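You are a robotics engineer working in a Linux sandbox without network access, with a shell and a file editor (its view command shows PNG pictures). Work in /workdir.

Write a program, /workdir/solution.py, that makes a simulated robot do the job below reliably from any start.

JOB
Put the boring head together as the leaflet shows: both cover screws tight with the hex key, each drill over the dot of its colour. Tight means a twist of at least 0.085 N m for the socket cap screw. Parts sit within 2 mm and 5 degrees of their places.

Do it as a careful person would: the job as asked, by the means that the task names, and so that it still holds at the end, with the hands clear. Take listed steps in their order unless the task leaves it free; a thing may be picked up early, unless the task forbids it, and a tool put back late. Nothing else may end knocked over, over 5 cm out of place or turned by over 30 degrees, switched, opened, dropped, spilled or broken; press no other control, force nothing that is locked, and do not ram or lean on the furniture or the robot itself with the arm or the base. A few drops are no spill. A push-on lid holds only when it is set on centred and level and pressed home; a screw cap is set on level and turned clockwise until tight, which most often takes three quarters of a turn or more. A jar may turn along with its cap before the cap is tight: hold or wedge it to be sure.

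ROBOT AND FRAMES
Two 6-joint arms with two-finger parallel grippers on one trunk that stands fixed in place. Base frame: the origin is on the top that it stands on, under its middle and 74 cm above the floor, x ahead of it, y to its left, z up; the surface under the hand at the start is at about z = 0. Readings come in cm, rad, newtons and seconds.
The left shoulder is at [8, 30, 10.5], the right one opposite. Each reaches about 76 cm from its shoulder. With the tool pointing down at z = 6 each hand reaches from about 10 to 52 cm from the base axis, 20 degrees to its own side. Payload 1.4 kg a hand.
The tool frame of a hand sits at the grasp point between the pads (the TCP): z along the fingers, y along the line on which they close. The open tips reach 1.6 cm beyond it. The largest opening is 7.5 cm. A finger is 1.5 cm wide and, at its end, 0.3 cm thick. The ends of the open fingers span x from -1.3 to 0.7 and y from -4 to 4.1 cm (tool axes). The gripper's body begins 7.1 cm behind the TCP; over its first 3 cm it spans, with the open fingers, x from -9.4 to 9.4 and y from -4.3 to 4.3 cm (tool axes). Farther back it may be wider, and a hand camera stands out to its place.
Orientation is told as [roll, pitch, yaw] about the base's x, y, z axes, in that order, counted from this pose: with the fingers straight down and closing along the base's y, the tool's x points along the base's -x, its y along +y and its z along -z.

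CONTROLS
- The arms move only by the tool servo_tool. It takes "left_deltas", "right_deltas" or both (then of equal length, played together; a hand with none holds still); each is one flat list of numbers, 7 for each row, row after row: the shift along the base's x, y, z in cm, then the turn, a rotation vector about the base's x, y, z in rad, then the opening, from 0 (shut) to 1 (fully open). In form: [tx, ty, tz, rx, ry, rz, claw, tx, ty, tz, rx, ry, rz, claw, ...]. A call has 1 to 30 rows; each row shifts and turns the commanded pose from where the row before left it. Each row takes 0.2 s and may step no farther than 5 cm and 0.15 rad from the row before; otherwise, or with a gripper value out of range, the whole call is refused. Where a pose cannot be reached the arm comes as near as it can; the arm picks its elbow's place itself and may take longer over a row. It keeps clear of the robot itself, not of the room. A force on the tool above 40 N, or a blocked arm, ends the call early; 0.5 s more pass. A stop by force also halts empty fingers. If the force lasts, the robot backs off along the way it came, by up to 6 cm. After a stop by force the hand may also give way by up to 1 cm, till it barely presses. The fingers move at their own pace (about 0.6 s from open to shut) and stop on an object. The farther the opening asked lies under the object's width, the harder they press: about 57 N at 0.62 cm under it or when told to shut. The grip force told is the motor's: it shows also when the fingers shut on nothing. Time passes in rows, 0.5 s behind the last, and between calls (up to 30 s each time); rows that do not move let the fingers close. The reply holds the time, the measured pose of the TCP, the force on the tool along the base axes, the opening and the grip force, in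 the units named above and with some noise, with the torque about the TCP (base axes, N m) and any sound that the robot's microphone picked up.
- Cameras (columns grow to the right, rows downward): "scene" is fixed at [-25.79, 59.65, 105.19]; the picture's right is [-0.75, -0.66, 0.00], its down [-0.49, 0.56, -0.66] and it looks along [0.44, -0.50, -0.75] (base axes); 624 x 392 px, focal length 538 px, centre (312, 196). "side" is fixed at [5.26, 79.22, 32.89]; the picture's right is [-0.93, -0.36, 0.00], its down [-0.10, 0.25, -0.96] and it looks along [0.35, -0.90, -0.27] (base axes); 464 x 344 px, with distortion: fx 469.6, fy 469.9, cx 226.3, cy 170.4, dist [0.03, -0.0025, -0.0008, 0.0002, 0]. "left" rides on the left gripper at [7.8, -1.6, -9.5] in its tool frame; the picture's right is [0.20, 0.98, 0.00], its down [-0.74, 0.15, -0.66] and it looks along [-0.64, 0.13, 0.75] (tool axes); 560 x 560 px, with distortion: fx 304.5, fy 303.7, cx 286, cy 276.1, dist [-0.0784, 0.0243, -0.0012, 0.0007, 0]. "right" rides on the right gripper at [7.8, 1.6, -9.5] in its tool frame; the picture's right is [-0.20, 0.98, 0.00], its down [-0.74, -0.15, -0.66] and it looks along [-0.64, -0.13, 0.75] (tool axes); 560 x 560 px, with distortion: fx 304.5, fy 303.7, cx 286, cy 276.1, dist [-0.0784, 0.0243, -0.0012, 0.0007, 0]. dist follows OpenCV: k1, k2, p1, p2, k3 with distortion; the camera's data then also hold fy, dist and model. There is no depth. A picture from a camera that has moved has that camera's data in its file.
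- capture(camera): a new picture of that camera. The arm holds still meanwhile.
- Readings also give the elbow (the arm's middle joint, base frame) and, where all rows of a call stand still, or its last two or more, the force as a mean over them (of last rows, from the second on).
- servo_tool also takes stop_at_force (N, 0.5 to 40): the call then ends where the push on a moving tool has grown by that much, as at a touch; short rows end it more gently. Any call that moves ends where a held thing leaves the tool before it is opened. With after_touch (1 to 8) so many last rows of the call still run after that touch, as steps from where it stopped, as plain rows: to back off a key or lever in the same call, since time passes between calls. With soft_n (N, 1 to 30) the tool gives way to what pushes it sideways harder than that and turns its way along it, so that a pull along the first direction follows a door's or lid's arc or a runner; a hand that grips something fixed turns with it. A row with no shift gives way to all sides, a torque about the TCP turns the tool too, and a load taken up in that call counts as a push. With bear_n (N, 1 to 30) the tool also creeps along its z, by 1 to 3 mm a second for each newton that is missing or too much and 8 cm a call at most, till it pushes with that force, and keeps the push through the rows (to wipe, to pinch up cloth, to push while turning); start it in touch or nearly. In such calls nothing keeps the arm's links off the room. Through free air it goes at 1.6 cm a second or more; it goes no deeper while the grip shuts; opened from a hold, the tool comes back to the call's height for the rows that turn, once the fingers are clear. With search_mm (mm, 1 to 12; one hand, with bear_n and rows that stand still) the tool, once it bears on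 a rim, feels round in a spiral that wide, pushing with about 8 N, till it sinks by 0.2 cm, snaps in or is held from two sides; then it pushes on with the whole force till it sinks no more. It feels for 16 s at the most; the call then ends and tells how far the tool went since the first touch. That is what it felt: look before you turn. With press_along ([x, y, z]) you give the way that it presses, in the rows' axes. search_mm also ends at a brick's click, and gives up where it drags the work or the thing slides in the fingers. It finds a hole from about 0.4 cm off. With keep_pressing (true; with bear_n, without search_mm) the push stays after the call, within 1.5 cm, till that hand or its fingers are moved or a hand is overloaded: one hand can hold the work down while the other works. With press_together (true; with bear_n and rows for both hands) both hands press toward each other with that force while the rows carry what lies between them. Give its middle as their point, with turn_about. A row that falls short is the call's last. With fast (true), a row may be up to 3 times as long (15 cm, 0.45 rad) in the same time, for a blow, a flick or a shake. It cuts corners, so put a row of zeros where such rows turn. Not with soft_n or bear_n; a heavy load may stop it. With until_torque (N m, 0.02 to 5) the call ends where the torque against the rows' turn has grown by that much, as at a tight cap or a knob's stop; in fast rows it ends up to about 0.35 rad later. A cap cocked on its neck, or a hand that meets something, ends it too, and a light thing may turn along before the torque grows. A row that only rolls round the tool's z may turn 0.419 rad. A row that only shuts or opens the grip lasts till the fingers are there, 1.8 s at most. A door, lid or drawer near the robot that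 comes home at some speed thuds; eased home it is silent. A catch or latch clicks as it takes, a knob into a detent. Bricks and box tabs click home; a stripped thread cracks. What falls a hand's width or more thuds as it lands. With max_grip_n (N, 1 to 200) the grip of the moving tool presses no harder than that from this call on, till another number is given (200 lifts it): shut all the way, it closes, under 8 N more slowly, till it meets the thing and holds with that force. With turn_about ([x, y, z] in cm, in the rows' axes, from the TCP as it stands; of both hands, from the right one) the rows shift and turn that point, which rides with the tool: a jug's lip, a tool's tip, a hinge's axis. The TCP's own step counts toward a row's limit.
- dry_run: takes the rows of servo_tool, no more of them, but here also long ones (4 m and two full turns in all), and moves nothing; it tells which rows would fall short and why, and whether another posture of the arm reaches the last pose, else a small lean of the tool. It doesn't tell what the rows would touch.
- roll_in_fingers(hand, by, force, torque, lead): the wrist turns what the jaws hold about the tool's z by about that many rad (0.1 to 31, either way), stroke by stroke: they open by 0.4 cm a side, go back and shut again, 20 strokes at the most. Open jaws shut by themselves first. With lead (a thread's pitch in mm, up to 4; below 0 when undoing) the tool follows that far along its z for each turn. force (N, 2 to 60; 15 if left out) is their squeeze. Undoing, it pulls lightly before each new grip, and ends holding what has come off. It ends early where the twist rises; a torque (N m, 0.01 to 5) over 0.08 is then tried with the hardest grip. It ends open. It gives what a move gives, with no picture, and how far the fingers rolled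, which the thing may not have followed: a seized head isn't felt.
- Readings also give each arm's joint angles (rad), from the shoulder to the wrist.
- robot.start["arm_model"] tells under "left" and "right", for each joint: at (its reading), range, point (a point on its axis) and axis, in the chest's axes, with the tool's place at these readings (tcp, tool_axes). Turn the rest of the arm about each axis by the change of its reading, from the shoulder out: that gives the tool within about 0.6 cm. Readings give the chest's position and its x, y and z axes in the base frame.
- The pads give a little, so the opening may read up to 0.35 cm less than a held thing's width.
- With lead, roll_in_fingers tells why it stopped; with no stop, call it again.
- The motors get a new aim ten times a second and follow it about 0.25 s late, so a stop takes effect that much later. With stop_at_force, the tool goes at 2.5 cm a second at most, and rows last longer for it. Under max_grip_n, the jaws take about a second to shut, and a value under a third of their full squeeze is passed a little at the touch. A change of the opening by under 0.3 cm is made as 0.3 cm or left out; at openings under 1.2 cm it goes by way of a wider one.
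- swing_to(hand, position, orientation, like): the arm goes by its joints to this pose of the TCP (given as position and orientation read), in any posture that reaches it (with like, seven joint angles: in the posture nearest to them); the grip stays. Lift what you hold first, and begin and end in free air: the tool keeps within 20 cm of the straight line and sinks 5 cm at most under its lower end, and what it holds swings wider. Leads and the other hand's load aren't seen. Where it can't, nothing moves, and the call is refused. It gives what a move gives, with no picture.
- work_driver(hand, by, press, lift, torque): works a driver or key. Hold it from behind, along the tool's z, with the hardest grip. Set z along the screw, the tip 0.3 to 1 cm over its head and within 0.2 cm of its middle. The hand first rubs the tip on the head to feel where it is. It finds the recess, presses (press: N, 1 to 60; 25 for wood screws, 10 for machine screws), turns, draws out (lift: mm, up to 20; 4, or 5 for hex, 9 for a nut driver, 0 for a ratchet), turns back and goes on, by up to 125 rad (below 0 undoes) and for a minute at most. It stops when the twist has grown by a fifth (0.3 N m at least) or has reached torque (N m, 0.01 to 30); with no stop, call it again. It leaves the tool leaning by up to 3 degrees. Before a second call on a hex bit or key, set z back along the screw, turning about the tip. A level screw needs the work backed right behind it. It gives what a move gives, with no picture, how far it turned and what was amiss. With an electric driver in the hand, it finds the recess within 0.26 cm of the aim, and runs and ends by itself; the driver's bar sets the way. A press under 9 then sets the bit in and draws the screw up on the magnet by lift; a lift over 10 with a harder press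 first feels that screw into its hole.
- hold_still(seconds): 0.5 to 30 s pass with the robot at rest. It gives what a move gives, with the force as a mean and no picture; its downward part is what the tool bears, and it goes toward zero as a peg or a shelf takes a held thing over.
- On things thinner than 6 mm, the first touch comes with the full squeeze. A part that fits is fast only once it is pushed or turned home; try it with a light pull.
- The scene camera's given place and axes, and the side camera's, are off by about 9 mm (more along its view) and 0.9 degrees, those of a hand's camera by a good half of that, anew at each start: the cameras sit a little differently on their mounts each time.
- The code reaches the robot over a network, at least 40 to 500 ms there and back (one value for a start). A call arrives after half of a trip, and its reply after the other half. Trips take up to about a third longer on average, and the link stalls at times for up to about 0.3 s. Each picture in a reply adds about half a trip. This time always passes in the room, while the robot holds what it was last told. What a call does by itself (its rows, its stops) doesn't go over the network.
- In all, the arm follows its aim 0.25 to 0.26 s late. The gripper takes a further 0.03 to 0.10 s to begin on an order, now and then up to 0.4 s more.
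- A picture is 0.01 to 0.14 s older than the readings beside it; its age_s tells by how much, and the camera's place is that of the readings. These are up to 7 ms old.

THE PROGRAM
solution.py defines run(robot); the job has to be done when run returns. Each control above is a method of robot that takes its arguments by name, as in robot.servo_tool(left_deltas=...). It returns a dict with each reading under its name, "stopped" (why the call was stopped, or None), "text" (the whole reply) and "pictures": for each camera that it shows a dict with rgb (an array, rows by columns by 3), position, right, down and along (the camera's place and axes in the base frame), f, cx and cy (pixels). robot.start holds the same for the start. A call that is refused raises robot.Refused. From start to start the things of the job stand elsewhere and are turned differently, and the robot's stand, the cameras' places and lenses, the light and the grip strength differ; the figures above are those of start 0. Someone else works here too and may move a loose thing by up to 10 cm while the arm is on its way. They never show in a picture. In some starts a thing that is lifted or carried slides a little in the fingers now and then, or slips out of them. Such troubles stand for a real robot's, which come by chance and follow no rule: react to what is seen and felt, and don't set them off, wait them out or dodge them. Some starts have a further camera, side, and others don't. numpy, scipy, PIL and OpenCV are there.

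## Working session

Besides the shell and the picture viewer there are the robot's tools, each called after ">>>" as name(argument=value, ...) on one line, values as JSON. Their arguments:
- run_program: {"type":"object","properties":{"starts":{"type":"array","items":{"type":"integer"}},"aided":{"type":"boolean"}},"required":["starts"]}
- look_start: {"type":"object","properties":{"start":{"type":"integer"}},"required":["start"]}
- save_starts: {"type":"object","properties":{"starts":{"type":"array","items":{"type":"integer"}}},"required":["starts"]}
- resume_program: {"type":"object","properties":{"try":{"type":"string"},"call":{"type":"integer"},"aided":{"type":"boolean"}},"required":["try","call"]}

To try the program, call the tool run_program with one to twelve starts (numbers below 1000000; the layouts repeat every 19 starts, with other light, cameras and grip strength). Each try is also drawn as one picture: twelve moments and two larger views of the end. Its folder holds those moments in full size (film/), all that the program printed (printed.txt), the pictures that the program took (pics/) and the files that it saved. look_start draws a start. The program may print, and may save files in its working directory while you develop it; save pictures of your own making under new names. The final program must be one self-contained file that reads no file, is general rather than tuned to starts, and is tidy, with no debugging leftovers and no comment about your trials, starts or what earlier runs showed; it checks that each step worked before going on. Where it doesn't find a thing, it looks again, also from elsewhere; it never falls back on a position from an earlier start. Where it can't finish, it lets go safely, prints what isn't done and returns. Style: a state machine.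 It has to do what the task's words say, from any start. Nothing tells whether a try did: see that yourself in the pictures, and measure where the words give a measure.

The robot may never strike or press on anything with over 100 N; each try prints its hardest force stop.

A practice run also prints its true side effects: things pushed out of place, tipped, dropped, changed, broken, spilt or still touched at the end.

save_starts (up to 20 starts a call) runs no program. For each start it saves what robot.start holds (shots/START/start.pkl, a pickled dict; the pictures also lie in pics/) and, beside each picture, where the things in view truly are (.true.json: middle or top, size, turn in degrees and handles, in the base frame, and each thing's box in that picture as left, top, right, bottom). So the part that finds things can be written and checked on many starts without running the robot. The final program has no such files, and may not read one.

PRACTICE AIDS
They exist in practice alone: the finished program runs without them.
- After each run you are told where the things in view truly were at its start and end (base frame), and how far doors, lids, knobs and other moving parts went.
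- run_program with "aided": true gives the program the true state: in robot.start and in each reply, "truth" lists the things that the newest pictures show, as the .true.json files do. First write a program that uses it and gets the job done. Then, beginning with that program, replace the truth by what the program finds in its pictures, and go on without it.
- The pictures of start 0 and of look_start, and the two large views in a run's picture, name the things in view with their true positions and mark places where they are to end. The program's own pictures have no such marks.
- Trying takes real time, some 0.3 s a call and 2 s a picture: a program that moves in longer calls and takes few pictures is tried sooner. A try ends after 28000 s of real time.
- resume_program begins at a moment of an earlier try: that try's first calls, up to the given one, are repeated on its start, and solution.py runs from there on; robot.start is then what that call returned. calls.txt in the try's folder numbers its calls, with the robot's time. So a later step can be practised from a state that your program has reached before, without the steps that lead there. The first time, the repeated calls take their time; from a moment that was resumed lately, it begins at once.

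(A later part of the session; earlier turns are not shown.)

```bash
cd /workdir; cat src/c_vision.py
```

```text
# ---------------------------------------------------------------------------
# Vision: shapes of boxes and rods, fitted to the edges and colours of pictures
# ---------------------------------------------------------------------------

MAT, WOOD, GREEN, BRASS, RED, BLACK, STEEL, WHITE, HOLE, YELLOW, FINGER, BACKGROUND, DOT, UNKNOWN = range(14)

# Mean and spread of log(red / blue), log greenness and log brightness, with the mat's tint taken out.
COLOURS = {
    MAT: ((-0.52, 0.00, 0.0), (0.11, 0.05, 0.45)),
    WOOD: ((0.46, 0.00, 0.4), (0.17, 0.06, 0.60)),
    GREEN: ((0.03, 0.28, 0.0), (0.16, 0.09, 0.70)),
    BRASS: ((1.10, 0.30, -0.1), (0.42, 0.17, 0.70)),
    RED: ((1.10, -0.65, -0.4), (0.45, 0.25, 0.60)),
    BLACK: ((-0.15, 0.00, -1.3), (0.33, 0.08, 0.36)),
    STEEL: ((-0.03, 0.00, -0.1), (0.20, 0.06, 0.75)),
    WHITE: ((0.02, 0.00, 0.4), (0.14, 0.06, 0.50)),
    HOLE: ((0.10, 0.00, -1.0), (0.40, 0.12, 0.80)),
    YELLOW: ((1.60, 0.65, 0.2), (0.50, 0.22, 0.50)),
    FINGER: ((0.08, 0.00, -0.8), (0.16, 0.06, 0.42)),
}
QUARTER_TURN = np.array([[0.0, 1.0], [-1.0, 0.0]])
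BORDER = 30
FAR = 1e4
BACKDROP_SIZE = 50      # a solid larger than this is backdrop: its edges aren't used


class Picture:
    """A camera's picture without its distortion, with a likelihood map for each material."""

    def __init__(self, data, usual_tint=None):
        rows, cols = data["rgb"].shape[:2]
        self.f = float(data["f"])
        self.centre = np.array([data["cx"], data["cy"]], float) + BORDER
        given = np.array([[data["f"], 0, data["cx"]], [0, data.get("fy", data["f"]), data["cy"]], [0, 0, 1]], float)
        plain = np.array([[self.f, 0, self.centre[0]], [0, self.f, self.centre[1]], [0, 0, 1]])
        size = (cols + 2 * BORDER, rows + 2 * BORDER)
        mx, my = cv2.initUndistortRectifyMap(given, np.array(data.get("dist", np.zeros(5)), float), None, plain, size, cv2.CV_32FC1)
        self.rgb = cv2.remap(data["rgb"].astype(np.float32), mx - 0.5, my - 0.5, cv2.INTER_CUBIC, borderMode=cv2.BORDER_REPLICATE).clip(0, 255)
        # How far each pixel sees: nothing outside the frame, and no farther than the fingers where they are in the way.
        self.sight = np.where((mx > 2) & (my > 2) & (mx < cols - 2) & (my < rows - 2), FAR, 0).astype(np.float32)
        axes = np.array([data["right"], data["down"], data["along"]]).T
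        self.pose = shift_by(data["position"]) @ turn_by(rotvec(axes))
        self.trusted = False    # whether the pose is good enough to measure things by
        self.classify(usual_tint)

    def classify(self, usual_tint):
        """Takes the tint from the mat where enough of it shows, and rates every pixel for each material."""
        r, g, b = cv2.split(np.log(cv2.GaussianBlur(self.rgb, (0, 0), 0.7) + 12))
        colour = np.array([r - b, g - (r + b) / 2, (r + g + b) / 3])
        coarse = colour[:, ::4, ::4][:, self.sight[::4, ::4] > 0]
        mat = coarse[:, (coarse[0] < -0.3) & (abs(coarse[1]) < 0.15) & (coarse[2] > 4.0)]
        if mat.shape[1] > (20 if usual_tint is None else 300):
            self.tint = np.median(mat, 1) - COLOURS[MAT][0]
        else:
            self.tint = np.array([0, 0, 4.8]) if usual_tint is None else usual_tint
        self.likelihood = np.full((UNKNOWN + 1,) + r.shape, 0.5, np.float32)
        for material, (mean, spread) in COLOURS.items():
            off = 1 + sum(np.square((c - float(m)) / s) for c, m, s in zip(colour, mean + self.tint, spread)) / 8
            self.likelihood[material] = 1 / (off * off * off)
        self.likelihood[BACKGROUND] = np.square(np.square(1 - self.likelihood[FINGER]))
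        self.likelihood[DOT] = np.maximum(self.likelihood[RED], self.likelihood[BLACK])

    @property
    def eye(self):
        return self.pose[:3, 3]

    def project(self, points):
        local = apply(inv(self.pose), points)
        return local[..., :2] / np.maximum(local[..., 2:], 1e-3) * self.f + self.centre

    def rays(self, pixels):
        flat = (np.asarray(pixels, float) - self.centre) / self.f
        return unit(np.concatenate([flat, np.ones(flat.shape[:-1] + (1,))], -1)) @ self.pose[:3, :3].T

    def on_plane(self, pixels, height):
        rays = self.rays(pixels)
        return self.eye + rays * ((height - self.eye[2]) / np.minimum(rays[..., 2], -1e-3))[..., None]

    def index(self, pixels):
        rows, cols = self.sight.shape
        return np.rint(pixels[..., 1].clip(0, rows - 1)).astype(int), np.rint(pixels[..., 0].clip(0, cols - 1)).astype(int)

    def shows(self, pixels, distance):
        return self.sight[self.index(pixels)] > distance

    def rate(self, pixels, materials):
        return self.likelihood[(materials,) + self.index(pixels)]


def box(x, y, z, material):
    ranges = np.array([x, y, z], float)
    return False, shift(*ranges.mean(1)), np.diff(ranges)[:, 0] / 2, material


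def rod(radius, z0, z1, material):
    return True, shift(z=(z0 + z1) / 2), np.array([radius, radius, (z1 - z0) / 2]), material


def disc(radius, centre, material, facing=np.eye(4), layer=1):
    """A round mark or the mouth of a hole, lying on a face."""
    return True, shift(*centre) @ facing, np.array([radius, radius, 0.002 * layer]), material


def rounded_box(half, radius, material):
    """A box about the origin, with rods for its rounded edges."""
    solids, inner = [box(*[(0.3 * radius - h, h - 0.3 * radius) for h in half], material)], np.array(half) - radius
    for axis, facing in enumerate((ry(math.pi / 2), rx(math.pi / 2), np.eye(4))):
        for signs in ((0, 1, 1), (0, 1, -1), (0, -1, 1), (0, -1, -1)):
            solids.append((True, shift_by(inner * np.roll(signs, axis)) @ facing, np.array([radius, radius, inner[axis]]), material))
    return solids


class Shape:
    """Boxes and rods in one frame: casts rays at them and lists points along their edges."""

    def __init__(self, solids):
        self.solids = solids
        self.round = np.array([s[0] for s in solids])
        self.frames = np.array([s[1] for s in solids])
        self.sizes = np.array([s[2] for s in solids])
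        self.materials = np.array([s[3] for s in solids] + [UNKNOWN])

    def placed(self, T):
        return [(kind, T @ frame, size, material) for kind, frame, size, material in self.solids]

    def cast(self, origin, rays):
        """For each ray: the distance to the first solid, that solid (-1 for none) and its face."""
        R = self.frames[:, :3, :3]
        o = np.einsum("mi,mij->mj", origin - self.frames[:, :3, 3], R)[:, :, None].astype(np.float32)
        d = (R.transpose(0, 2, 1) @ rays.T).astype(np.float32)
        d[abs(d) < 1e-7] = 1e-7
        half = self.sizes[:, :, None].astype(np.float32) / abs(d)
        enter, leave = -o / d - half, -o / d + half
        k = self.round
        a = d[k, 0] ** 2 + d[k, 1] ** 2
        middle = -(o[k, 0] * d[k, 0] + o[k, 1] * d[k, 1]) / a
        chord = (self.sizes[k, :1] ** 2 - (o[k, 0] + middle * d[k, 0]) ** 2 - (o[k, 1] + middle * d[k, 1]) ** 2) / a
        chord = np.sign(chord) * np.sqrt(abs(chord))
        enter[k, 0] = enter[k, 1] = middle - chord
        leave[k, 0] = leave[k, 1] = middle + chord
        first = enter.max(1)
        first[(first > leave.min(1)) | (first < 0)] = FAR
        solid, each = first.argmin(0), np.arange(len(rays))
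        distance = first[solid, each]
        return distance, np.where(distance < FAR, solid, -1), enter[solid, :, each].argmax(1)

    def heights(self, places):
        """How high the solids reach over places, given by rows that begin with x and y."""
        eye = UP * FAR / 2
        rays = unit(np.c_[places[:, :2], np.zeros(len(places))] - eye)
        return (eye[2] + rays[:, 2] * self.cast(eye, rays)[0]).clip(0)

    def distance(self, points, limit):
        """How far points are from the nearest solid, up to a limit; below zero inside it."""
        flat = points.reshape(-1, 3)
        nearest = np.full(len(flat), float(limit))
        x, y, z = np.ascontiguousarray(flat.T)
        for is_round, frame, size, _ in self.solids:
            if size.min() < 0.02:
                continue
            centre, reach = frame[:3, 3], abs(frame[:3, :3]) @ size + limit
            near = np.flatnonzero(abs(y - centre[1]) < reach[1])
            near = near[(abs(x[near] - centre[0]) < reach[0]) & (abs(z[near] - centre[2]) < reach[2])]
            if len(near):
                local = abs((flat[near] - centre) @ frame[:3, :3])
                if is_round:
                    local = np.c_[np.hypot(local[:, 0], local[:, 1]), local[:, 2]]
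                beyond = local - size[-local.shape[1]:]
                nearest[near] = np.minimum(nearest[near], norm(np.maximum(beyond, 0)) + np.minimum(beyond.max(1), 0))
        return nearest.reshape(points.shape[:-1])

    @cached_property
    def fixed_edges(self):
        """Rows of a point on an edge, in units of its solid's size, the edge's tangent and the solid's number."""
        rows = []
        for k, (is_round, _, size, _) in enumerate(self.solids):
            if is_round:
                a = np.linspace(0, 2 * math.pi, int(np.clip(size[0] * 45, 16, 60)), endpoint=False)
                for end in (1, -1)[: 1 + (size[2] > 0.02)]:
                    rows.append(np.c_[np.cos(a), np.sin(a), a * 0 + end, -np.sin(a), np.cos(a), a * 0, a * 0 + k])
            elif size.max() < BACKDROP_SIZE:
                for axis in range(3):
                    count = int(min(size[axis] * 2 / 0.3, 90))
                    for u, v in ((1, 1), (1, -1), (-1, 1), (-1, -1)) * (count > 0):
                        row = np.zeros((count, 7))
                        row[:, axis] = (np.arange(count) + 0.5) * 2 / count - 1
                        row[:, (axis + 1) % 3], row[:, (axis + 2) % 3], row[:, 3 + axis], row[:, 6] = u, v, 1, k
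                        rows.append(row)
        return np.vstack(rows)

    @cached_property
    def outline(self):
        return self.place_rows(self.fixed_edges)[0]

    def place_rows(self, rows):
        k = rows[:, 6].astype(int)
        R = self.frames[k, :3, :3]
        return np.einsum("nij,nj->ni", R, rows[:, :3] * self.sizes[k]) + self.frames[k, :3, 3], np.einsum("nij,nj->ni", R, rows[:, 3:6])

    def edges(self, eye):
        """Points on the edges and on the rods' outlines as seen from eye, with their tangents."""
        rows = [self.fixed_edges]
        for k in np.flatnonzero(self.round & (self.sizes[:, 2] > 0.1)):
            x, y, _ = apply(inv(self.frames[k]), eye)
            if math.hypot(x, y) > self.sizes[k, 0]:
                count = max(2, int(self.sizes[k, 2] * 2 / 0.09))
                z = (np.arange(count) + 0.5) * 2 / count - 1
                for side in (-1, 1):
                    a = math.atan2(y, x) + side * math.acos(self.sizes[k, 0] / math.hypot(x, y))
                    rows.append(np.c_[z * 0 + math.cos(a), z * 0 + math.sin(a), z, z * 0, z * 0, z * 0 + 1, z * 0 + k])
        return self.place_rows(np.vstack(rows))

    @cached_property
    def skin(self):
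        """Points on the edges and along the sides of the rods."""
        return np.vstack([self.edges(eye)[0][::5] for eye in FAR * np.eye(3)[:2]])

    def visible_edges(self, picture, T, others):
        """The edge points that stand out clearly in a picture, their normals there and the materials on their two sides."""
        eye = picture.eye
        points, tangents = self.edges(apply(inv(T), eye))
        world = apply(T, points)
        pixels, depth = picture.project(world), norm(world - eye)
        along = picture.project(world + 0.01 * tangents @ T[:3, :3].T) - pixels
        keep = np.flatnonzero(picture.shows(pixels, depth) & (norm(along) > 0.02))
        scene = Shape(self.placed(T) + list(others))
        keep = keep[scene.cast(eye, unit(world[keep] - eye))[0] > depth[keep] - 0.04]
        across = unit(along[keep]) @ QUARTER_TURN
        probes = pixels[keep] + np.array([-2.2, -0.4, 0.4, 2.2])[:, None, None] * across
        distance, solid, face = (a.reshape(4, -1) for a in scene.cast(eye, picture.rays(probes.reshape(-1, 2))))
        material = np.where(picture.shows(probes, distance - 1), scene.materials[solid], FINGER)
        look = np.where(material == FINGER, -1, material * 3 + face * (material != YELLOW))
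        step = abs(distance[1] - distance[2]) > 0.05 * depth[keep]
        clear = ((look[1] != look[2]) | step) & (look[0] == look[1]) & (look[2] == look[3])
        clear &= (material[1] != UNKNOWN) | (material[2] != UNKNOWN)
        clear &= picture.shows(probes[0], depth[keep]) & picture.shows(probes[3], depth[keep])
        return points[keep[clear]], across[clear], material[1:3, clear]


class EdgeMatches:
    """The edge points of a shape that a picture should show, each with the picture's edges near it."""

    def __init__(self, picture, shape, T, others, reach):
        self.picture = picture
        self.points, self.across, self.sides = shape.visible_edges(picture, T, others)
        self.pixels = picture.project(apply(T, self.points))
        if len(self.points):
            self.search(reach)

    def search(self, reach):
        """Finds the steps in colour across each edge and rates them by the materials on their two sides."""
        picture = self.picture
        s = np.arange(-reach - 1.5, reach + 1.6, 0.5)
        line = self.pixels[:, None] + s[None, :, None] * self.across[:, None]
        along = self.across[:, None, ::-1] * [1, -1]
        profile = sum(cv2.remap(picture.rgb, (line + k * along).astype(np.float32), None, cv2.INTER_LINEAR) for k in (-1, 0, 1)) / 3
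        profile = cv2.GaussianBlur(profile, (5, 1), 0.9)
        slope = norm(profile[:, 2:] - profile[:, :-2])
        before, peak, after = slope[:, :-2], slope[:, 1:-1], slope[:, 2:]
        self.offsets = s[2:-2] + 0.25 * (after - before) / np.maximum(2 * peak - before - after, 1e-3)
        line, side = line[:, 2:-2], 2.0 * self.across[:, None]
        fits = picture.rate(line - side, self.sides[0][:, None]) * picture.rate(line + side, self.sides[1][:, None])
        strength = peak ** 2 / (peak ** 2 + 12.0 ** 2)
        self.weights = ((peak > before) & (peak >= after) & picture.shows(line, 0)) * strength * fits / (fits + 0.02)
        self.offsets[self.weights == 0] = 0

    def pull(self, T, sigma):
        """How far, in pixels, each point has to go to meet its edge, and how sure that is."""
        gone = ((self.picture.project(apply(T, self.points)) - self.pixels) * self.across).sum(1)
        gaps = self.offsets - gone[:, None]
        weights = self.weights * np.exp(-0.5 * (gaps / sigma) ** 2)
        total = weights.sum(1)
        return (weights * gaps).sum(1) / (total + 1e-9), total / (total + 0.15)

    def found(self, T):
        """How surely each point lies on an edge, allowing for a shape that is a little off from the real thing."""
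        slack = 0.025 * self.picture.f / norm(apply(T, self.points) - self.picture.eye)
        return self.pull(T, np.hypot(0.6, slack)[:, None])[1]

    def jacobian(self, T, pivot):
        camera = self.picture.pose
        world = apply(T, self.points)
        local = apply(inv(camera), world)
        g = np.c_[self.across, -(self.across * local[:, :2]).sum(1) / local[:, 2]] * (self.picture.f / local[:, 2:])
        g = g @ camera[:3, :3].T
        return np.c_[g, np.cross(world - pivot, g)]


@dataclass
class Fit:
    pose: np.ndarray
    freedom: np.ndarray
    amounts: np.ndarray         # how far it went from the first guess in each of its freedoms
    doubts: np.ndarray          # the covariance of these amounts
    found: float                # how many of the expected edge points were found
    count: int                  # how many were expected

    @property
    def covariance(self):
        """Of a twist about the fit's pivot."""
        return self.freedom @ self.doubts @ self.freedom.T

    @property
    def support(self):
        return self.found / max(self.count, 1)

    @property
    def strain(self):
        return norm(self.amounts)

    @property
    def is_good(self):
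        return self.count >= 12 and self.support > 0.46 + 0.8 / math.sqrt(self.count)

    @property
    def is_bad(self):
        return self.count >= 30 and self.support < 0.44


def fit_edges(shape, guess, freedom, pivot, picture, others=(), sigmas=(4.0, 2.0, 1.0)):
    """Moves a shape until its edges lie on those of a picture.

    The columns of freedom are the twists about pivot that it may make, each one standard deviation long.
    """
    x, T = np.zeros(freedom.shape[1]), guess
    for sigma in sigmas:
        matches = EdgeMatches(picture, shape, T, others, math.ceil(2.5 * sigma + 1))
        if not len(matches.points):
            return Fit(T, freedom, x, np.eye(len(x)), 0.0, 0)
        for _ in range(6):
            gaps, sure = matches.pull(T, sigma)
            J = matches.jacobian(T, pivot + (freedom @ x)[:3]) @ freedom
            sure = sure / (sigma ** 2 * (0.5 + sure.sum() / 150))
            information = np.eye(len(x)) + J.T @ (J * sure[:, None])
            x = x + np.linalg.solve(information, J.T @ (gaps * sure) - x)
            T = twisted(guess, freedom @ x, pivot)
    return Fit(T, freedom, x, inv(information), float(matches.found(T).sum()), len(matches.points))


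def fit_colours(shape, guess, freedom, pivot, picture, others=()):
    """Rough search for the pose at which the faces of a shape lie on their colours in a picture."""
    rows, cols = picture.sight.shape
    rays, eye = picture.rays(np.mgrid[-40:cols + 40:6, -40:rows + 40:6].reshape(2, -1).T), picture.eye
    scene = Shape(shape.placed(guess) + list(others))
    distance, solid, _ = scene.cast(eye, rays)
    keep = (solid < len(shape.solids)) & (scene.materials[solid] != UNKNOWN)
    points, materials = (eye + rays * distance[:, None])[keep], scene.materials[solid[keep]]
    if len(points) < 50:
        return guess
    random = np.random.default_rng(0)
    keep = random.random(len(points)) < np.where(materials <= WOOD, 600, 250) / np.bincount(materials)[materials]
    points, materials = points[keep], materials[keep]
    rating = np.where(picture.sight < FAR, np.float32(-0.15), np.minimum(np.log((picture.likelihood + 0.03) * 5), 0))
    for layer in rating:
        layer[:] = cv2.GaussianBlur(layer, (0, 0), 2.0)
    mean, spread = np.zeros(freedom.shape[1]), np.eye(freedom.shape[1])
    for _ in range(16):
        trials = random.multivariate_normal(mean, spread, 400)
        pixels = picture.project(apply(twisted(np.eye(4), trials @ freedom.T, pivot), points))
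        scores = rating[(materials,) + picture.index(pixels)].sum(1) - 1.5 * (trials ** 2).sum(1)
        best = trials[np.argsort(scores)[-50:]]
        spread = 0.85 * (best - mean).T @ (best - mean) / len(best) + 0.15 * spread
        mean = best.mean(0)
    return twisted(guess, freedom @ mean, pivot)
```

```bash
cd /workdir; cat src/d_things.py src/e_hand.py
```

```text
# ---------------------------------------------------------------------------
# The kit, in its own frame: the origin is on the table under the middle of the housing as it is laid out
# ---------------------------------------------------------------------------

MAT_X, MAT_Y, MAT_TOP = (-15.97, 15.89), (-41.4, 38.44), 0.9
POCKET_FLOOR, BODY_TOP, COVER_THICKNESS = 3.14, 4.1, 0.8
BUSHINGS = [8.0 - 3.2 * k for k in range(6)]
SCREW_HOLES = [11.2, -11.2]
PIN_HOLE = -14.4
DOTS = np.array([(-2.9, y, 2.8) for y in BUSHINGS])
SPINDLE_RACK = [(x, y) for x in (-4.6, 2.0) for y in (18.6, 24.8, 31.0)]
DRILL_RACK = [(x, y) for x in (-3.0, 2.0) for y in (-23.0, -27.4, -31.8)]
SCREW_BLOCK = [(-10.0, 1.0), (-10.0, 5.5)]
PIN_BLOCK, KEY_BLOCK = (-10.0, -6.5), (10.5, -27.0)
COVER_STRIPS = shift(10.8, 0.0, 1.8)


def board_shape():
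    """The table with the mat, and the racks and blocks that are fixed on it."""
    def block(at, half_x, half_y, top):
        return box((at[0] - half_x, at[0] + half_x), (at[1] - half_y, at[1] + half_y), (MAT_TOP, top), WOOD)

    solids = [
        box((-50, 40), (-70, 70), (-4, 0), WOOD),
        box(MAT_X, MAT_Y, (0, MAT_TOP), WOOD), box(MAT_X, MAT_Y, (MAT_TOP, MAT_TOP + 0.02), MAT),
        block((-1.3, 24.8), 5.1, 8.0, 2.1), block((-0.5, -27.4), 3.8, 5.7, 2.5), block(KEY_BLOCK, 1.6, 1.6, 3.9),
        block(PIN_BLOCK, 1.3, 1.3, 2.3), block((-10.0, 3.25), 1.3, 3.55, 2.1), disc(0.45, (*PIN_BLOCK, 2.3), HOLE),
        block((10.77, 6.4), 3.16, 0.39, 1.78), block((10.77, -6.4), 3.16, 0.39, 1.78)]
    solids += [disc(0.53, (*at, 2.1), HOLE) for at in SPINDLE_RACK] + [disc(0.33, (*at, 2.1), HOLE) for at in SCREW_BLOCK]
    return Shape(solids)


def housing_shape():
    solids = [
        box((-3.76, 3.76), (-16.17, 13.13), (MAT_TOP, 1.4), GREEN), box((-1.58, 1.58), (-15.78, -12.6), (1.4, BODY_TOP), GREEN),
        box((-2.9, 2.9), (-12.6, 12.6), (1.4, POCKET_FLOOR), STEEL), box((-2.902, -2.9), (-10.03, 10.03), (1.87, 3.73), WHITE),
        disc(0.41, (0, PIN_HOLE, BODY_TOP), HOLE)]
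    for side in (-1, 1):
        solids += [box(sorted((1.9 * side, 2.9 * side)), (-12.6, 12.6), (POCKET_FLOOR, BODY_TOP), STEEL),
                   box((-1.9, 1.9), sorted((9.9 * side, 12.6 * side)), (POCKET_FLOOR, BODY_TOP), STEEL)]
    for y, dot in zip(BUSHINGS, DOTS):
        solids += [disc(0.75, (0, y, POCKET_FLOOR), BRASS), disc(0.48, (0, y, POCKET_FLOOR), HOLE, layer=2),
                   disc(0.69, dot, DOT, ry(math.pi / 2), layer=2)]
    return Shape(solids + [disc(0.29, (0, y, BODY_TOP), HOLE) for y in SCREW_HOLES])


def kit_shape(head, pose):
    return Shape(BOARD.solids + head.placed(pose))


BOARD, HOUSING = board_shape(), housing_shape()
LEAFLET = Shape([box((0, 0.4), (-24, 22), (0, 34), UNKNOWN)]).placed(shift(17.6) @ ry(0.45))
ROBOT_FEET = (Shape([rod(5.5, 0, 70, FINGER)]).solids
              + [solid for y in (-30, 30) for solid in Shape([rod(5.0, 0, 14, FINGER), box((-4, 4), (-10.5, 10.5), (0, 0.6), FINGER)]).placed(shift(6, y))])


LEANS = np.radians(np.arange(-105, 106, 7.5))


@dataclass(eq=False)
class Grip:
    """A way to take a part between the fingers."""
    height: float       # where along its axis they take it
    width: float        # its width there
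    pads: tuple         # the points between the fingers, as x and z of the tool, that may meet this place
    turns: tuple = (np.eye(4),)     # how the part may be turned, with the fingers closing along y
    leans: tuple = tuple(LEANS)     # how the tool may lean about that line
    spare: float = 1.2  # how much wider than the part the fingers open
    cost: float = 0.0

    @property
    def holds(self):
        """The poses that the part may have in the tool frame."""
        return np.array([shift(x, 0, z) @ DOWN @ ry(lean) @ turn @ shift(z=-self.height)
                         for lean in self.leans for x, z in self.pads for turn in self.turns])

    @property
    def opening(self):
        return min(self.width + self.spare, FULL_OPENING)


@dataclass(eq=False)
class Place:
    """A pose for a part, and how deep it then sits in a hole. A place in the housing counts from that."""
    offset: np.ndarray
    depth: float = 0.0
    housing: "Housing" = None

    @property
    def pose(self):
        return self.housing.pose @ self.offset if self.housing else self.offset

    def moved_to(self, pose):
        return replace(self, offset=self.offset @ inv(self.pose) @ pose)


@dataclass(eq=False)
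class Kind:
    """A kind of part. Its frame has the origin at the middle of its foot and z up its axis, as it stands in its place."""
    name: str
    count: int
    shape: Shape
    colour: int         # the material by which it is spotted
    seats: list         # where it belongs in the housing
    sockets: list       # where the racks hold it
    tilts: tuple        # the tilts of its axis at which it can rest on a flat top, the likeliest first
    stopover_tilts: tuple
    grips: list
    lift: float = 3.6   # how far straight up from a place the hand begins and ends
    is_round: bool = True
    on_end: float = None    # the tilt at which it rests a quarter turn round, on one end of its handle

    def __post_init__(self):
        """Where there is little room, each grip can also be taken with the fingers barely open."""
        self.grips += [replace(grip, spare=0.5, cost=grip.cost + 2.5) for grip in self.grips]

    @cached_property
    def length(self):
        return float(self.shape.outline[:, 2].max())

    @property
    def middle(self):
        return UP * self.length / 2

    @cached_property
    def mark(self):
        """The middle of what shows its colour."""
        return self.shape.frames[self.shape.materials[:-1] == self.colour, :3, 3].mean(0)

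    def headings(self, tilt, count):
        """The ways that it can be turned on a top, as far as they look different."""
        return np.arange(count if 0 < tilt < math.pi or not self.is_round else 1) * 2 * math.pi / count

    def resting(self, tilt, heading, place):
        """Its pose at rest on a top, with its middle over a place."""
        T = rz(heading) @ ry(tilt) @ rz(math.pi / 2 * (tilt == self.on_end))
        middle = apply(T, self.middle)
        return shift(place[0] - middle[0], place[1] - middle[1], place[2] - apply(T, self.shape.outline)[:, 2].min()) @ T

    def nearest_rest(self, T, level):
        """Its pose at rest on a top of some height that comes nearest to the pose T."""
        place = (*apply(T, self.middle)[:2], level)
        rests = [self.resting(tilt, heading_of(T) if self.is_round else yaw_of(spun @ inv(self.resting(tilt, 0, place))), place)
                 for tilt in self.tilts for spun in ([T] if self.is_round else self.spins(T))]
        return min(rests, key=lambda rest: self.turn_between(rest, T))

    def turn_between(self, A, B):
        return norm(difference(self.aligned(A, B), B)[3:])

    def spins(self, T):
        """The pose T in each of the spins about its axis in which it looks the same and may be held."""
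        if not self.is_round:
            return T @ rz(np.array([0, math.pi]))
        tilt = tilt_of(T)
        level = shift_by(T[:3, 3]) @ rz(heading_of(T)) @ ry(tilt)
        return level @ rz(np.arange(0, 2 * math.pi, math.pi / 12 if math.sin(tilt) < 0.3 else math.pi))

    def aligned(self, T, like):
        """The pose T, spun about its axis to come as near to the pose like as it can while it looks the same."""
        if self.is_round:
            return shift_by(T[:3, 3]) @ turn_onto(like[:3, 2], T[:3, 2]) @ shift_by(-like[:3, 3]) @ like
        return T if T[:3, 1] @ like[:3, 1] > 0 else T @ rz(math.pi)


def holes(spots, floor, top):
    return [Place(shift(*spot, floor), top - floor) for spot in spots]


def by_its_ends(length):
    """The grip for a part that lies along a wall."""
    turns = [rz(a) @ ry(math.pi / 2) for a in (math.pi / 2, -math.pi / 2)]
    return Grip(length / 2, length, ((0, 1.2), (0, 1.42)), turns, LEANS[8:21], spare=0.9, cost=3.0)


def drill_kind(name, colour):
    shape = Shape([rod(0.49, 0, 2.55, STEEL), rod(0.34, 2.55, 5.25, colour), rod(0.39, 5.25, 5.45, STEEL), rod(0.08, 5.45, 5.7, STEEL)])
    return Kind(name, 3, shape, colour, DRILL_SEATS, holes(DRILL_RACK, 1.2, 2.5), tilts=(0, 1.6), stopover_tilts=(0, 1.6),
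                grips=[Grip(4.4, 0.8, ((0, 0.3), (0, 1.15))), Grip(1.8, 0.98, ((0, 1.15),), cost=3.0), by_its_ends(5.7)])


DRILL_SEATS = holes([(0, y) for y in BUSHINGS], 5.3, 7.3)
TIGHT_SCREW_FOOT = 3.5
KEY_PLAY = 0.22     # in a socket: it makes the key lean in a shallow one
CROSSWISE = (rz(math.pi / 2),)
HANDLE_ENDS = [rz(a) @ ry(math.pi / 2) @ shift(y=y) for a in (math.pi / 2, -math.pi / 2) for y in (-2.6, 2.6)]     # for a key that lies flat
SCREW_PADS = ((0, 1.25), (0.3, 1.35), (-0.3, 1.35))
# Held by its handle, the key has its axis through the wrist's centre, so that the arm stays put while it turns the key.
HANDLE_GRIP = Grip(8.2, 1.35, ((-1.5, -2.5),), CROSSWISE, (0.2,), spare=2.0)

SHUT = Grip(0.0, 0.0, (), spare=0.0)

SPINDLE = Kind(
    "spindle", 6, Shape([rod(0.49, 0, 1.08, STEEL), rod(1.66, 1.08, 1.84, BRASS), rod(0.79, 1.84, 5.17, STEEL), disc(0.49, (0, 0, 5.17), HOLE)]),
    BRASS, holes([(0, y) for y in BUSHINGS[::-1]], 2.08, POCKET_FLOOR), holes(SPINDLE_RACK, 1.1, 2.1),
    tilts=(0, 0.78, 1.78), stopover_tilts=(0, 0.78, 1.78),
    grips=[Grip(3.9, 1.57, ((0, 0.3), (0, 0.9))), Grip(1.46, 3.3, ((0, 1.1),), cost=3.0), by_its_ends(5.17)])
COVER = Kind(
    "cover", 1, Shape([box((-2.72, 2.72), (-12.5, 12.5), (0, COVER_THICKNESS), STEEL)]
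                      + [disc(0.81, (0, y, COVER_THICKNESS), HOLE) for y in BUSHINGS] + [disc(0.3, (0, y, COVER_THICKNESS), HOLE) for y in SCREW_HOLES]),
    STEEL, [Place(shift(z=BODY_TOP), 3.15)], [Place(COVER_STRIPS)],
    tilts=(0,), stopover_tilts=(), grips=[Grip(0.45, 5.44, ((0, 1.25), (0.3, 1.25)), CROSSWISE, spare=2.0)], lift=4.0, is_round=False)
SCREW = Kind(
    "screw", 2, Shape([rod(0.275, 0.04, 1.4, BLACK), rod(0.47, 1.4, 1.97, BLACK)]),
    BLACK, holes([(0, y) for y in SCREW_HOLES[::-1]], 4.0, BODY_TOP + COVER_THICKNESS), holes(SCREW_BLOCK, 0.9, 2.1),
    tilts=(1.4, 0.7, math.pi), stopover_tilts=(1.4,),
    grips=[Grip(1.7, 1.0, SCREW_PADS), Grip(0.65, 0.55, ((0, 1.3), (0, 1.42)), leans=LEANS[2::3], cost=3.0), by_its_ends(2.0)])
KEY = Kind(
    "key", 1, Shape([rod(0.28, 0.07, 7.2, STEEL)] + Shape(rounded_box((0.8, 3.6, 0.9), 0.4, YELLOW)).placed(shift(z=8.1))),
    YELLOW, [], holes([KEY_BLOCK], 1.1, 3.9) + holes(SCREW_BLOCK, 1.2, 2.1),
    tilts=(1.56, 1.15, math.pi, 0), stopover_tilts=(1.56, 1.15, math.pi), lift=5.8, is_round=False, on_end=1.15,
    grips=[HANDLE_GRIP, Grip(8.1, 1.55, ((0, 0.6),), CROSSWISE, spare=2.0, cost=3.0), Grip(8.1, 1.75, ((0, 1.2),), HANDLE_ENDS, spare=2.0, cost=3.0),
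           Grip(3.4, 0.55, ((0, 1.2),), leans=tuple(LEANS + math.pi), spare=2.0, cost=3.0)])
RED_DRILL, BLACK_DRILL = drill_kind("red drill", RED), drill_kind("black drill", BLACK)
PIN = Kind(
    "index pin", 1, Shape([rod(0.375, 0, 1.83, BRASS), rod(0.68, 1.83, 3.45, BRASS), rod(0.22, 3.45, 4.9, BRASS)]),
    BRASS, holes([(0, PIN_HOLE)], 2.27, BODY_TOP), holes([PIN_BLOCK], 0.9, 2.3),
    tilts=(0, 1.42, 1.85), stopover_tilts=(0, 1.42),
    grips=[Grip(2.75, 1.36, ((0, 0.9), (0, 1.1))), Grip(4.3, 0.5, ((0, 1.1),), cost=2.0), by_its_ends(4.9)])
KINDS = (SPINDLE, COVER, SCREW, KEY, RED_DRILL, BLACK_DRILL, PIN)


class Housing:
    """The body of the head. It stands loose on the mat, and its seats go with it when it slides."""

    def __init__(self):
        self.pose = np.eye(4)
        own = {seat: replace(seat, housing=self) for kind in KINDS for seat in kind.seats}
        self.seats = {kind: [own[seat] for seat in kind.seats] for kind in KINDS}

    @property
    def solids(self):
        return HOUSING.placed(self.pose)

    def slides(self, pivot):
        """The twists about a pivot by which a push may slide it, as columns."""
        return np.array([(0.3, 0, 0, 0, 0, 0), (0, 0.3, 0, 0, 0, 0), 0.02 * np.r_[np.cross(UP, pivot - self.pose[:3, 3]), UP]]).T


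@dataclass(eq=False)
class Part:
    kind: Kind
    pose: np.ndarray
    seen_from: float = math.inf     # the distance from which its pose was measured
    seat: Place = None      # where it sits in the housing, once it does
    doubts: int = 0         # how many pictures in a row have not shown it there
    tight: bool = False

    @property
    def solids(self):
        return self.kind.shape.placed(self.pose)

    @property
    def middle(self):
        return apply(self.pose, self.kind.middle)

    def update(self, pose, seen_from, housing):
        """Takes over a measured pose, and notes whether that is one of its seats."""
        self.pose, self.seen_from, self.doubts, self.seat = pose, seen_from, 0, None
        for seat in housing.seats[self.kind]:
            gaps = apply(pose, self.kind.shape.outline) - apply(self.kind.aligned(seat.pose, pose), self.kind.shape.outline)
            if seen_from < 30 and norm(gaps[:, :2]).mean() < 0.2 and -0.7 < gaps[:, 2].max() < 0.16:
                self.seat = seat


# ---------------------------------------------------------------------------
# The gripper, in the tool frame; a finger's y counts outward from its inner face
# ---------------------------------------------------------------------------

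FULL_OPENING = 7.5
# Cross-sections of a finger from its tip to its root: z, x of its front and back edges, x of its ridge, and its thickness there.
FINGER_SECTIONS = ((1.6, 0.55, -0.48, 0.6, 0.26), (0.2, 0.7, -1.75, 0.6, 0.5), (-1.96, 0.95, -3.7, 0.6, 1.1),
                   (-3.6, 1.15, -6.0, 0.6, 1.85), (-5.3, 1.3, -10.5, 0.6, 3.0))
FINGER_OUTLINE = np.array([(-3.7, 0.13, -1.96), (-1.75, 0, 0.2), (-0.48, 0, 1.58), (0.53, 0.01, 1.6),
                           (0.61, 0.26, 1.6), (0.61, 0.75, -1.13), (0.61, 1.6, -3.18)])
FINGER_OUTLINE_POINTS = (20, 20, 10, 4, 30, 30)
FINGER_CORNERS = np.array([[(front, 0, z), (ridge, thick, z), (back, 0.15 + thick * 0.25, z), (back, 0, z)]
                           for z, front, back, ridge, thick in FINGER_SECTIONS])
WRIST_BALLS = np.array([(3.5, 0, 0, 4.0), (7.0, 0, 0, 4.0), (0, 0, 7.4, 5.0), (0, 0, 0, 4.5)])


def both_fingers(points, width):
    points = points + (0, width / 2, 0)
    return np.array([points, points * (1, -1, 1)])


def finger_skin():
    """Points on a finger's surface, closer together toward its tip, each with the berth that it should be given."""
    rows = []
    for lower, upper, spacing in zip(FINGER_CORNERS, FINGER_CORNERS[1:], (0.45, 0.7, 1.0, 1.3)):
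        for ring in np.linspace(lower, upper, math.ceil((lower[0, 2] - upper[0, 2]) / spacing), endpoint=False):
            for a, b in zip(ring, np.roll(ring, -1, 0)):
                rows.extend(np.linspace(a, b, math.ceil(norm(b - a) / spacing), endpoint=False))
    points = np.array(rows)
    return points, np.interp(-points[:, 2], (-1.6, 0, 5), (0, 0.08, 0.5))


FINGER_SKIN, FINGER_BERTH = finger_skin()


def gripper_balls(width, mount):
    """Balls, as rows of x, y, z and radius, that cover the fingers, the gripper's body and its camera."""
    fingers = np.c_[both_fingers(FINGER_SKIN, width).reshape(-1, 3), np.tile(FINGER_BERTH, 2)]
    rail = [(x, y, -6.6, 1.7) for x in np.linspace(-10, 0.3, 6) for y in np.linspace(-1, 1, 6) * max(4.3, width / 2 + 2)]
    motor = [(-4.4, 0, z, 3.8) for z in (-10, -13)]
    camera = [(*point, 2.1) for point in np.linspace((0, 0, -9.5), mount[:3, 3] + (0.7, 0, -0.8), 5)]
    return np.vstack([fingers, rail, motor, camera])


def hide_behind_gripper(picture, width):
    """Shortens the sight of a picture, whose pose is in the tool frame, where the gripper is in the way."""
    rows, cols = picture.sight.shape
    rays = picture.rays(np.moveaxis(np.mgrid[0.5:rows:2, 0.5:cols:2][::-1], 0, -1)).astype(np.float32)
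    sight = np.full(rays.shape[:2], FAR, np.float32)
    pieces = [both_fingers(FINGER_CORNERS[k:k + 2].reshape(-1, 3), width) for k in range(len(FINGER_CORNERS) - 1)]
    body = np.array([(x, y, z) for x in (-11, 1.4) for y in (-8, 8) for z in (-8, -5.0)])
    for corners in [finger for pair in pieces for finger in pair] + [body]:
        pixels = picture.project(corners) / 2
        (u0, v0), (u1, v1) = pixels.min(0).clip(0).astype(int), pixels.max(0).clip(0, FAR).astype(int) + 2
        planes = ConvexHull(corners).equations
        toward = rays[v0:v1, u0:u1] @ planes[:, :3].T + 1e-9
        meets = -(planes[:, :3] @ picture.eye + planes[:, 3]) / toward
        enter, leave = np.where(toward < 0, meets, 0).max(-1), np.where(toward > 0, meets, FAR).min(-1)
        sight[v0:v1, u0:u1] = np.minimum(sight[v0:v1, u0:u1], np.where(enter < leave, enter, FAR))
    sight = cv2.resize(cv2.erode(sight, np.ones((3, 3))), (cols, rows), interpolation=cv2.INTER_NEAREST)
    picture.sight = np.minimum(picture.sight, sight)


class FingerOutline:
    """The edges of the two fingers that the hand's own camera sees against the background."""

    def __init__(self, width):
        steps = np.concatenate([k + (np.arange(n) + 0.5) / n for k, n in enumerate(FINGER_OUTLINE_POINTS)])
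        k = steps.astype(int)
        tangents = FINGER_OUTLINE[k + 1] - FINGER_OUTLINE[k]
        self.points = both_fingers(FINGER_OUTLINE[k] + tangents * (steps - k)[:, None], width).reshape(-1, 3)
        self.tangents = np.vstack([tangents, tangents * (-1, 1, -1)])

    def visible_edges(self, picture, T, others):
        world = apply(T, self.points)
        along = picture.project(world + 0.01 * self.tangents @ T[:3, :3].T) - picture.project(world)
        return self.points, unit(along) @ QUARTER_TURN, np.array([[BACKGROUND], [FINGER]]).repeat(len(world), 1)


# ---------------------------------------------------------------------------
# A hand: its readings, its moves and its camera
# ---------------------------------------------------------------------------

ROWS_PER_CALL = 30


class Trouble(Exception):
    """A step did not go as it should."""


class Hand:
    def __init__(self, robot, name, kit_in_base):
        self.robot, self.name = robot, name
        self.joints, self.ways = None, np.zeros(6)
        self.note(robot.start)
        self.aim = self.joints      # where the arm comes to rest on average, for what it has been told so far
        self.claw = min(self.width / FULL_OPENING, 1.0)
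        self.held, self.grip = None, None       # the part between the fingers, with its pose in the tool frame, and how they hold it
        picture = Picture(robot.start["pictures"][name])
        self.tint, self.mount_freedom, self.mount_fits = picture.tint, spreads(0.4, 0.007), 0
        picture.pose = inv(self.reading) @ picture.pose
        self.calibration = Calibration(inv(kit_in_base) @ SHOULDERS[name], picture.pose)
        self.find_fingers(picture)

    def note(self, reply):
        self.reply = reply
        roll, pitch, yaw = reply[self.name + "_orientation"]
        self.reading = shift_by(reply[self.name + "_position"]) @ rz(yaw) @ ry(pitch) @ rx(roll) @ DOWN
        joints = inverse(inv(SHOULDERS[self.name]) @ self.reading)
        if self.joints is not None:
            self.ways = np.clip(self.ways + (joints - self.joints) / 0.004, -1, 1)
        self.joints = joints
        self.width = reply[self.name + "_gripper_width"]

    @property
    def pose(self):
        return self.calibration.tool(self.joints, self.ways)

    @property
    def is_calibrated(self):
        return len(self.calibration.sights) >= 3

    @property
    def has_lost_hold(self):
        return self.held is not None and self.width < self.grip.width / 2

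    def send(self, steps, **options):
        rows = np.c_[steps, np.full(len(steps), self.claw)]
        self.note(self.robot.servo_tool(**{self.name + "_deltas": rows.ravel().tolist()}, **options))
        if self.reply["stopped"]:
            self.aim = self.joints
        if self.has_lost_hold:
            raise Trouble(f"the {self.held.kind.name} slipped out of the {self.name} hand")
        return self.reply["stopped"]

    def drive(self, path, step=3.5, turn=0.12, touching=False, **options):
        """Moves through a dense path of joint angles. Tells why it stopped, if it did.

        Each move ends a little off by chance, so a short one only counts in part toward where the arm is aimed.
        """
        path = np.vstack([self.aim, path])
        poses = forward(path)
        steps = difference(poses[1:], poses[:-1])
        progress = np.r_[0, np.cumsum(np.maximum(norm(steps[:, :3]) / step, norm(steps[:, 3:]) / turn) + 1e-9)]
        marks = np.linspace(0, progress[-1], math.ceil(progress[-1]) + 1)
        poses = forward(np.array([np.interp(marks, progress, column) for column in path.T]).T)
        steps = difference(poses[1:], poses[:-1])
        for first in range(0, len(steps), ROWS_PER_CALL):
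            if self.send(steps[first:first + ROWS_PER_CALL], **options):
                return self.reply["stopped"]
        trust = 0 if touching else np.interp(abs(path[-1] - path[0]).max(), (0.02, 0.5), (0.35, 1))
        self.aim = path[-1] + trust * (self.joints - path[-1])
        return None

    def joints_for(self, T):
        """The joint angles for a tool pose, which leans outward, about the foot of a held part, if the arm can't reach it otherwise."""
        outward = apply(rz(self.calibration.joints(T)[0]), (0, -1, 0))
        pivot = (T @ self.held.pose if self.held else T)[:3, 3]
        options = self.calibration.joints(twisted(T, np.linspace(0, 0.3, 31)[:, None] * np.r_[0, 0, 0, outward], pivot), self.ways)
        margins = np.minimum(joint_margin(options), 0.03)
        if margins.max() < -0.02:
            raise Trouble(f"the {self.name} arm is at the end of its reach")
        return options[np.argmax(margins - np.linspace(0, 0.03, 31))]

    def slide(self, target, step=2.0, **options):
        """Moves the tool along a straight line."""
        start = self.calibration.tool(self.aim, self.ways)
        poses = twisted(start, np.linspace(0, 1, 9)[1:, None] * difference(target, start), start[:3, 3])
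        return self.drive([self.joints_for(T) for T in poses], step, **options)

    def move_to(self, target, **options):
        if self.slide(target, **options):
            raise Trouble(f"the {self.name} hand was stopped")

    def settle(self, target, tolerance, tries=4):
        """Corrects the tool's pose until the TCP, or the foot of the held part, is where the target puts it."""
        target, point = self.calibration.tool(self.joints_for(target), self.ways), self.held.pose if self.held else np.eye(4)
        for _ in range(tries):
            gap = difference(target @ point, self.pose @ point)
            if norm(gap[:3] * (1, 1, 0.6)) < tolerance and norm(gap[3:]) < 0.02:
                return
            self.move_to(target)

    def rise(self, height):
        self.move_to(shift(z=height) @ self.pose)

    def open_to(self, width):
        self.claw = min(width / FULL_OPENING, 1.0)
        self.send(np.zeros((1, 6)))

    def balls(self, width=None):
        """Balls that cover the hand and what it holds, in the tool frame."""
        balls = gripper_balls(self.width if width is None else width, self.calibration.mount)
        if self.held and width is None:
            points = apply(self.held.pose, self.held.kind.shape.outline[::3])
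            balls = np.vstack([balls, np.c_[points, np.zeros(len(points))]])
        return balls

    def find_fingers(self, picture):
        """Refines the camera's place on the hand from the outline of the fingers."""
        sigmas = (16, 8, 4, 2, 1) if self.mount_fits == 0 else (2, 1)
        fit = fit_edges(FingerOutline(self.width), np.eye(4), self.mount_freedom, picture.eye, picture, sigmas=sigmas)
        if fit.support > 0.6:
            picture.pose = self.calibration.mount = inv(fit.pose) @ picture.pose
            self.mount_freedom = np.linalg.cholesky(fit.covariance + spreads(0.003, 0.0002) ** 2)
            self.mount_fits += 1

    def capture(self):
        """A new picture, with its pose in the tool frame."""
        picture = Picture(self.robot.capture(camera=self.name)["pictures"][self.name], self.tint)
        self.tint, picture.pose = picture.tint, self.calibration.mount
        if self.mount_fits < 6 and not self.held:
            self.find_fingers(picture)
        hide_behind_gripper(picture, self.width)
        return picture
```

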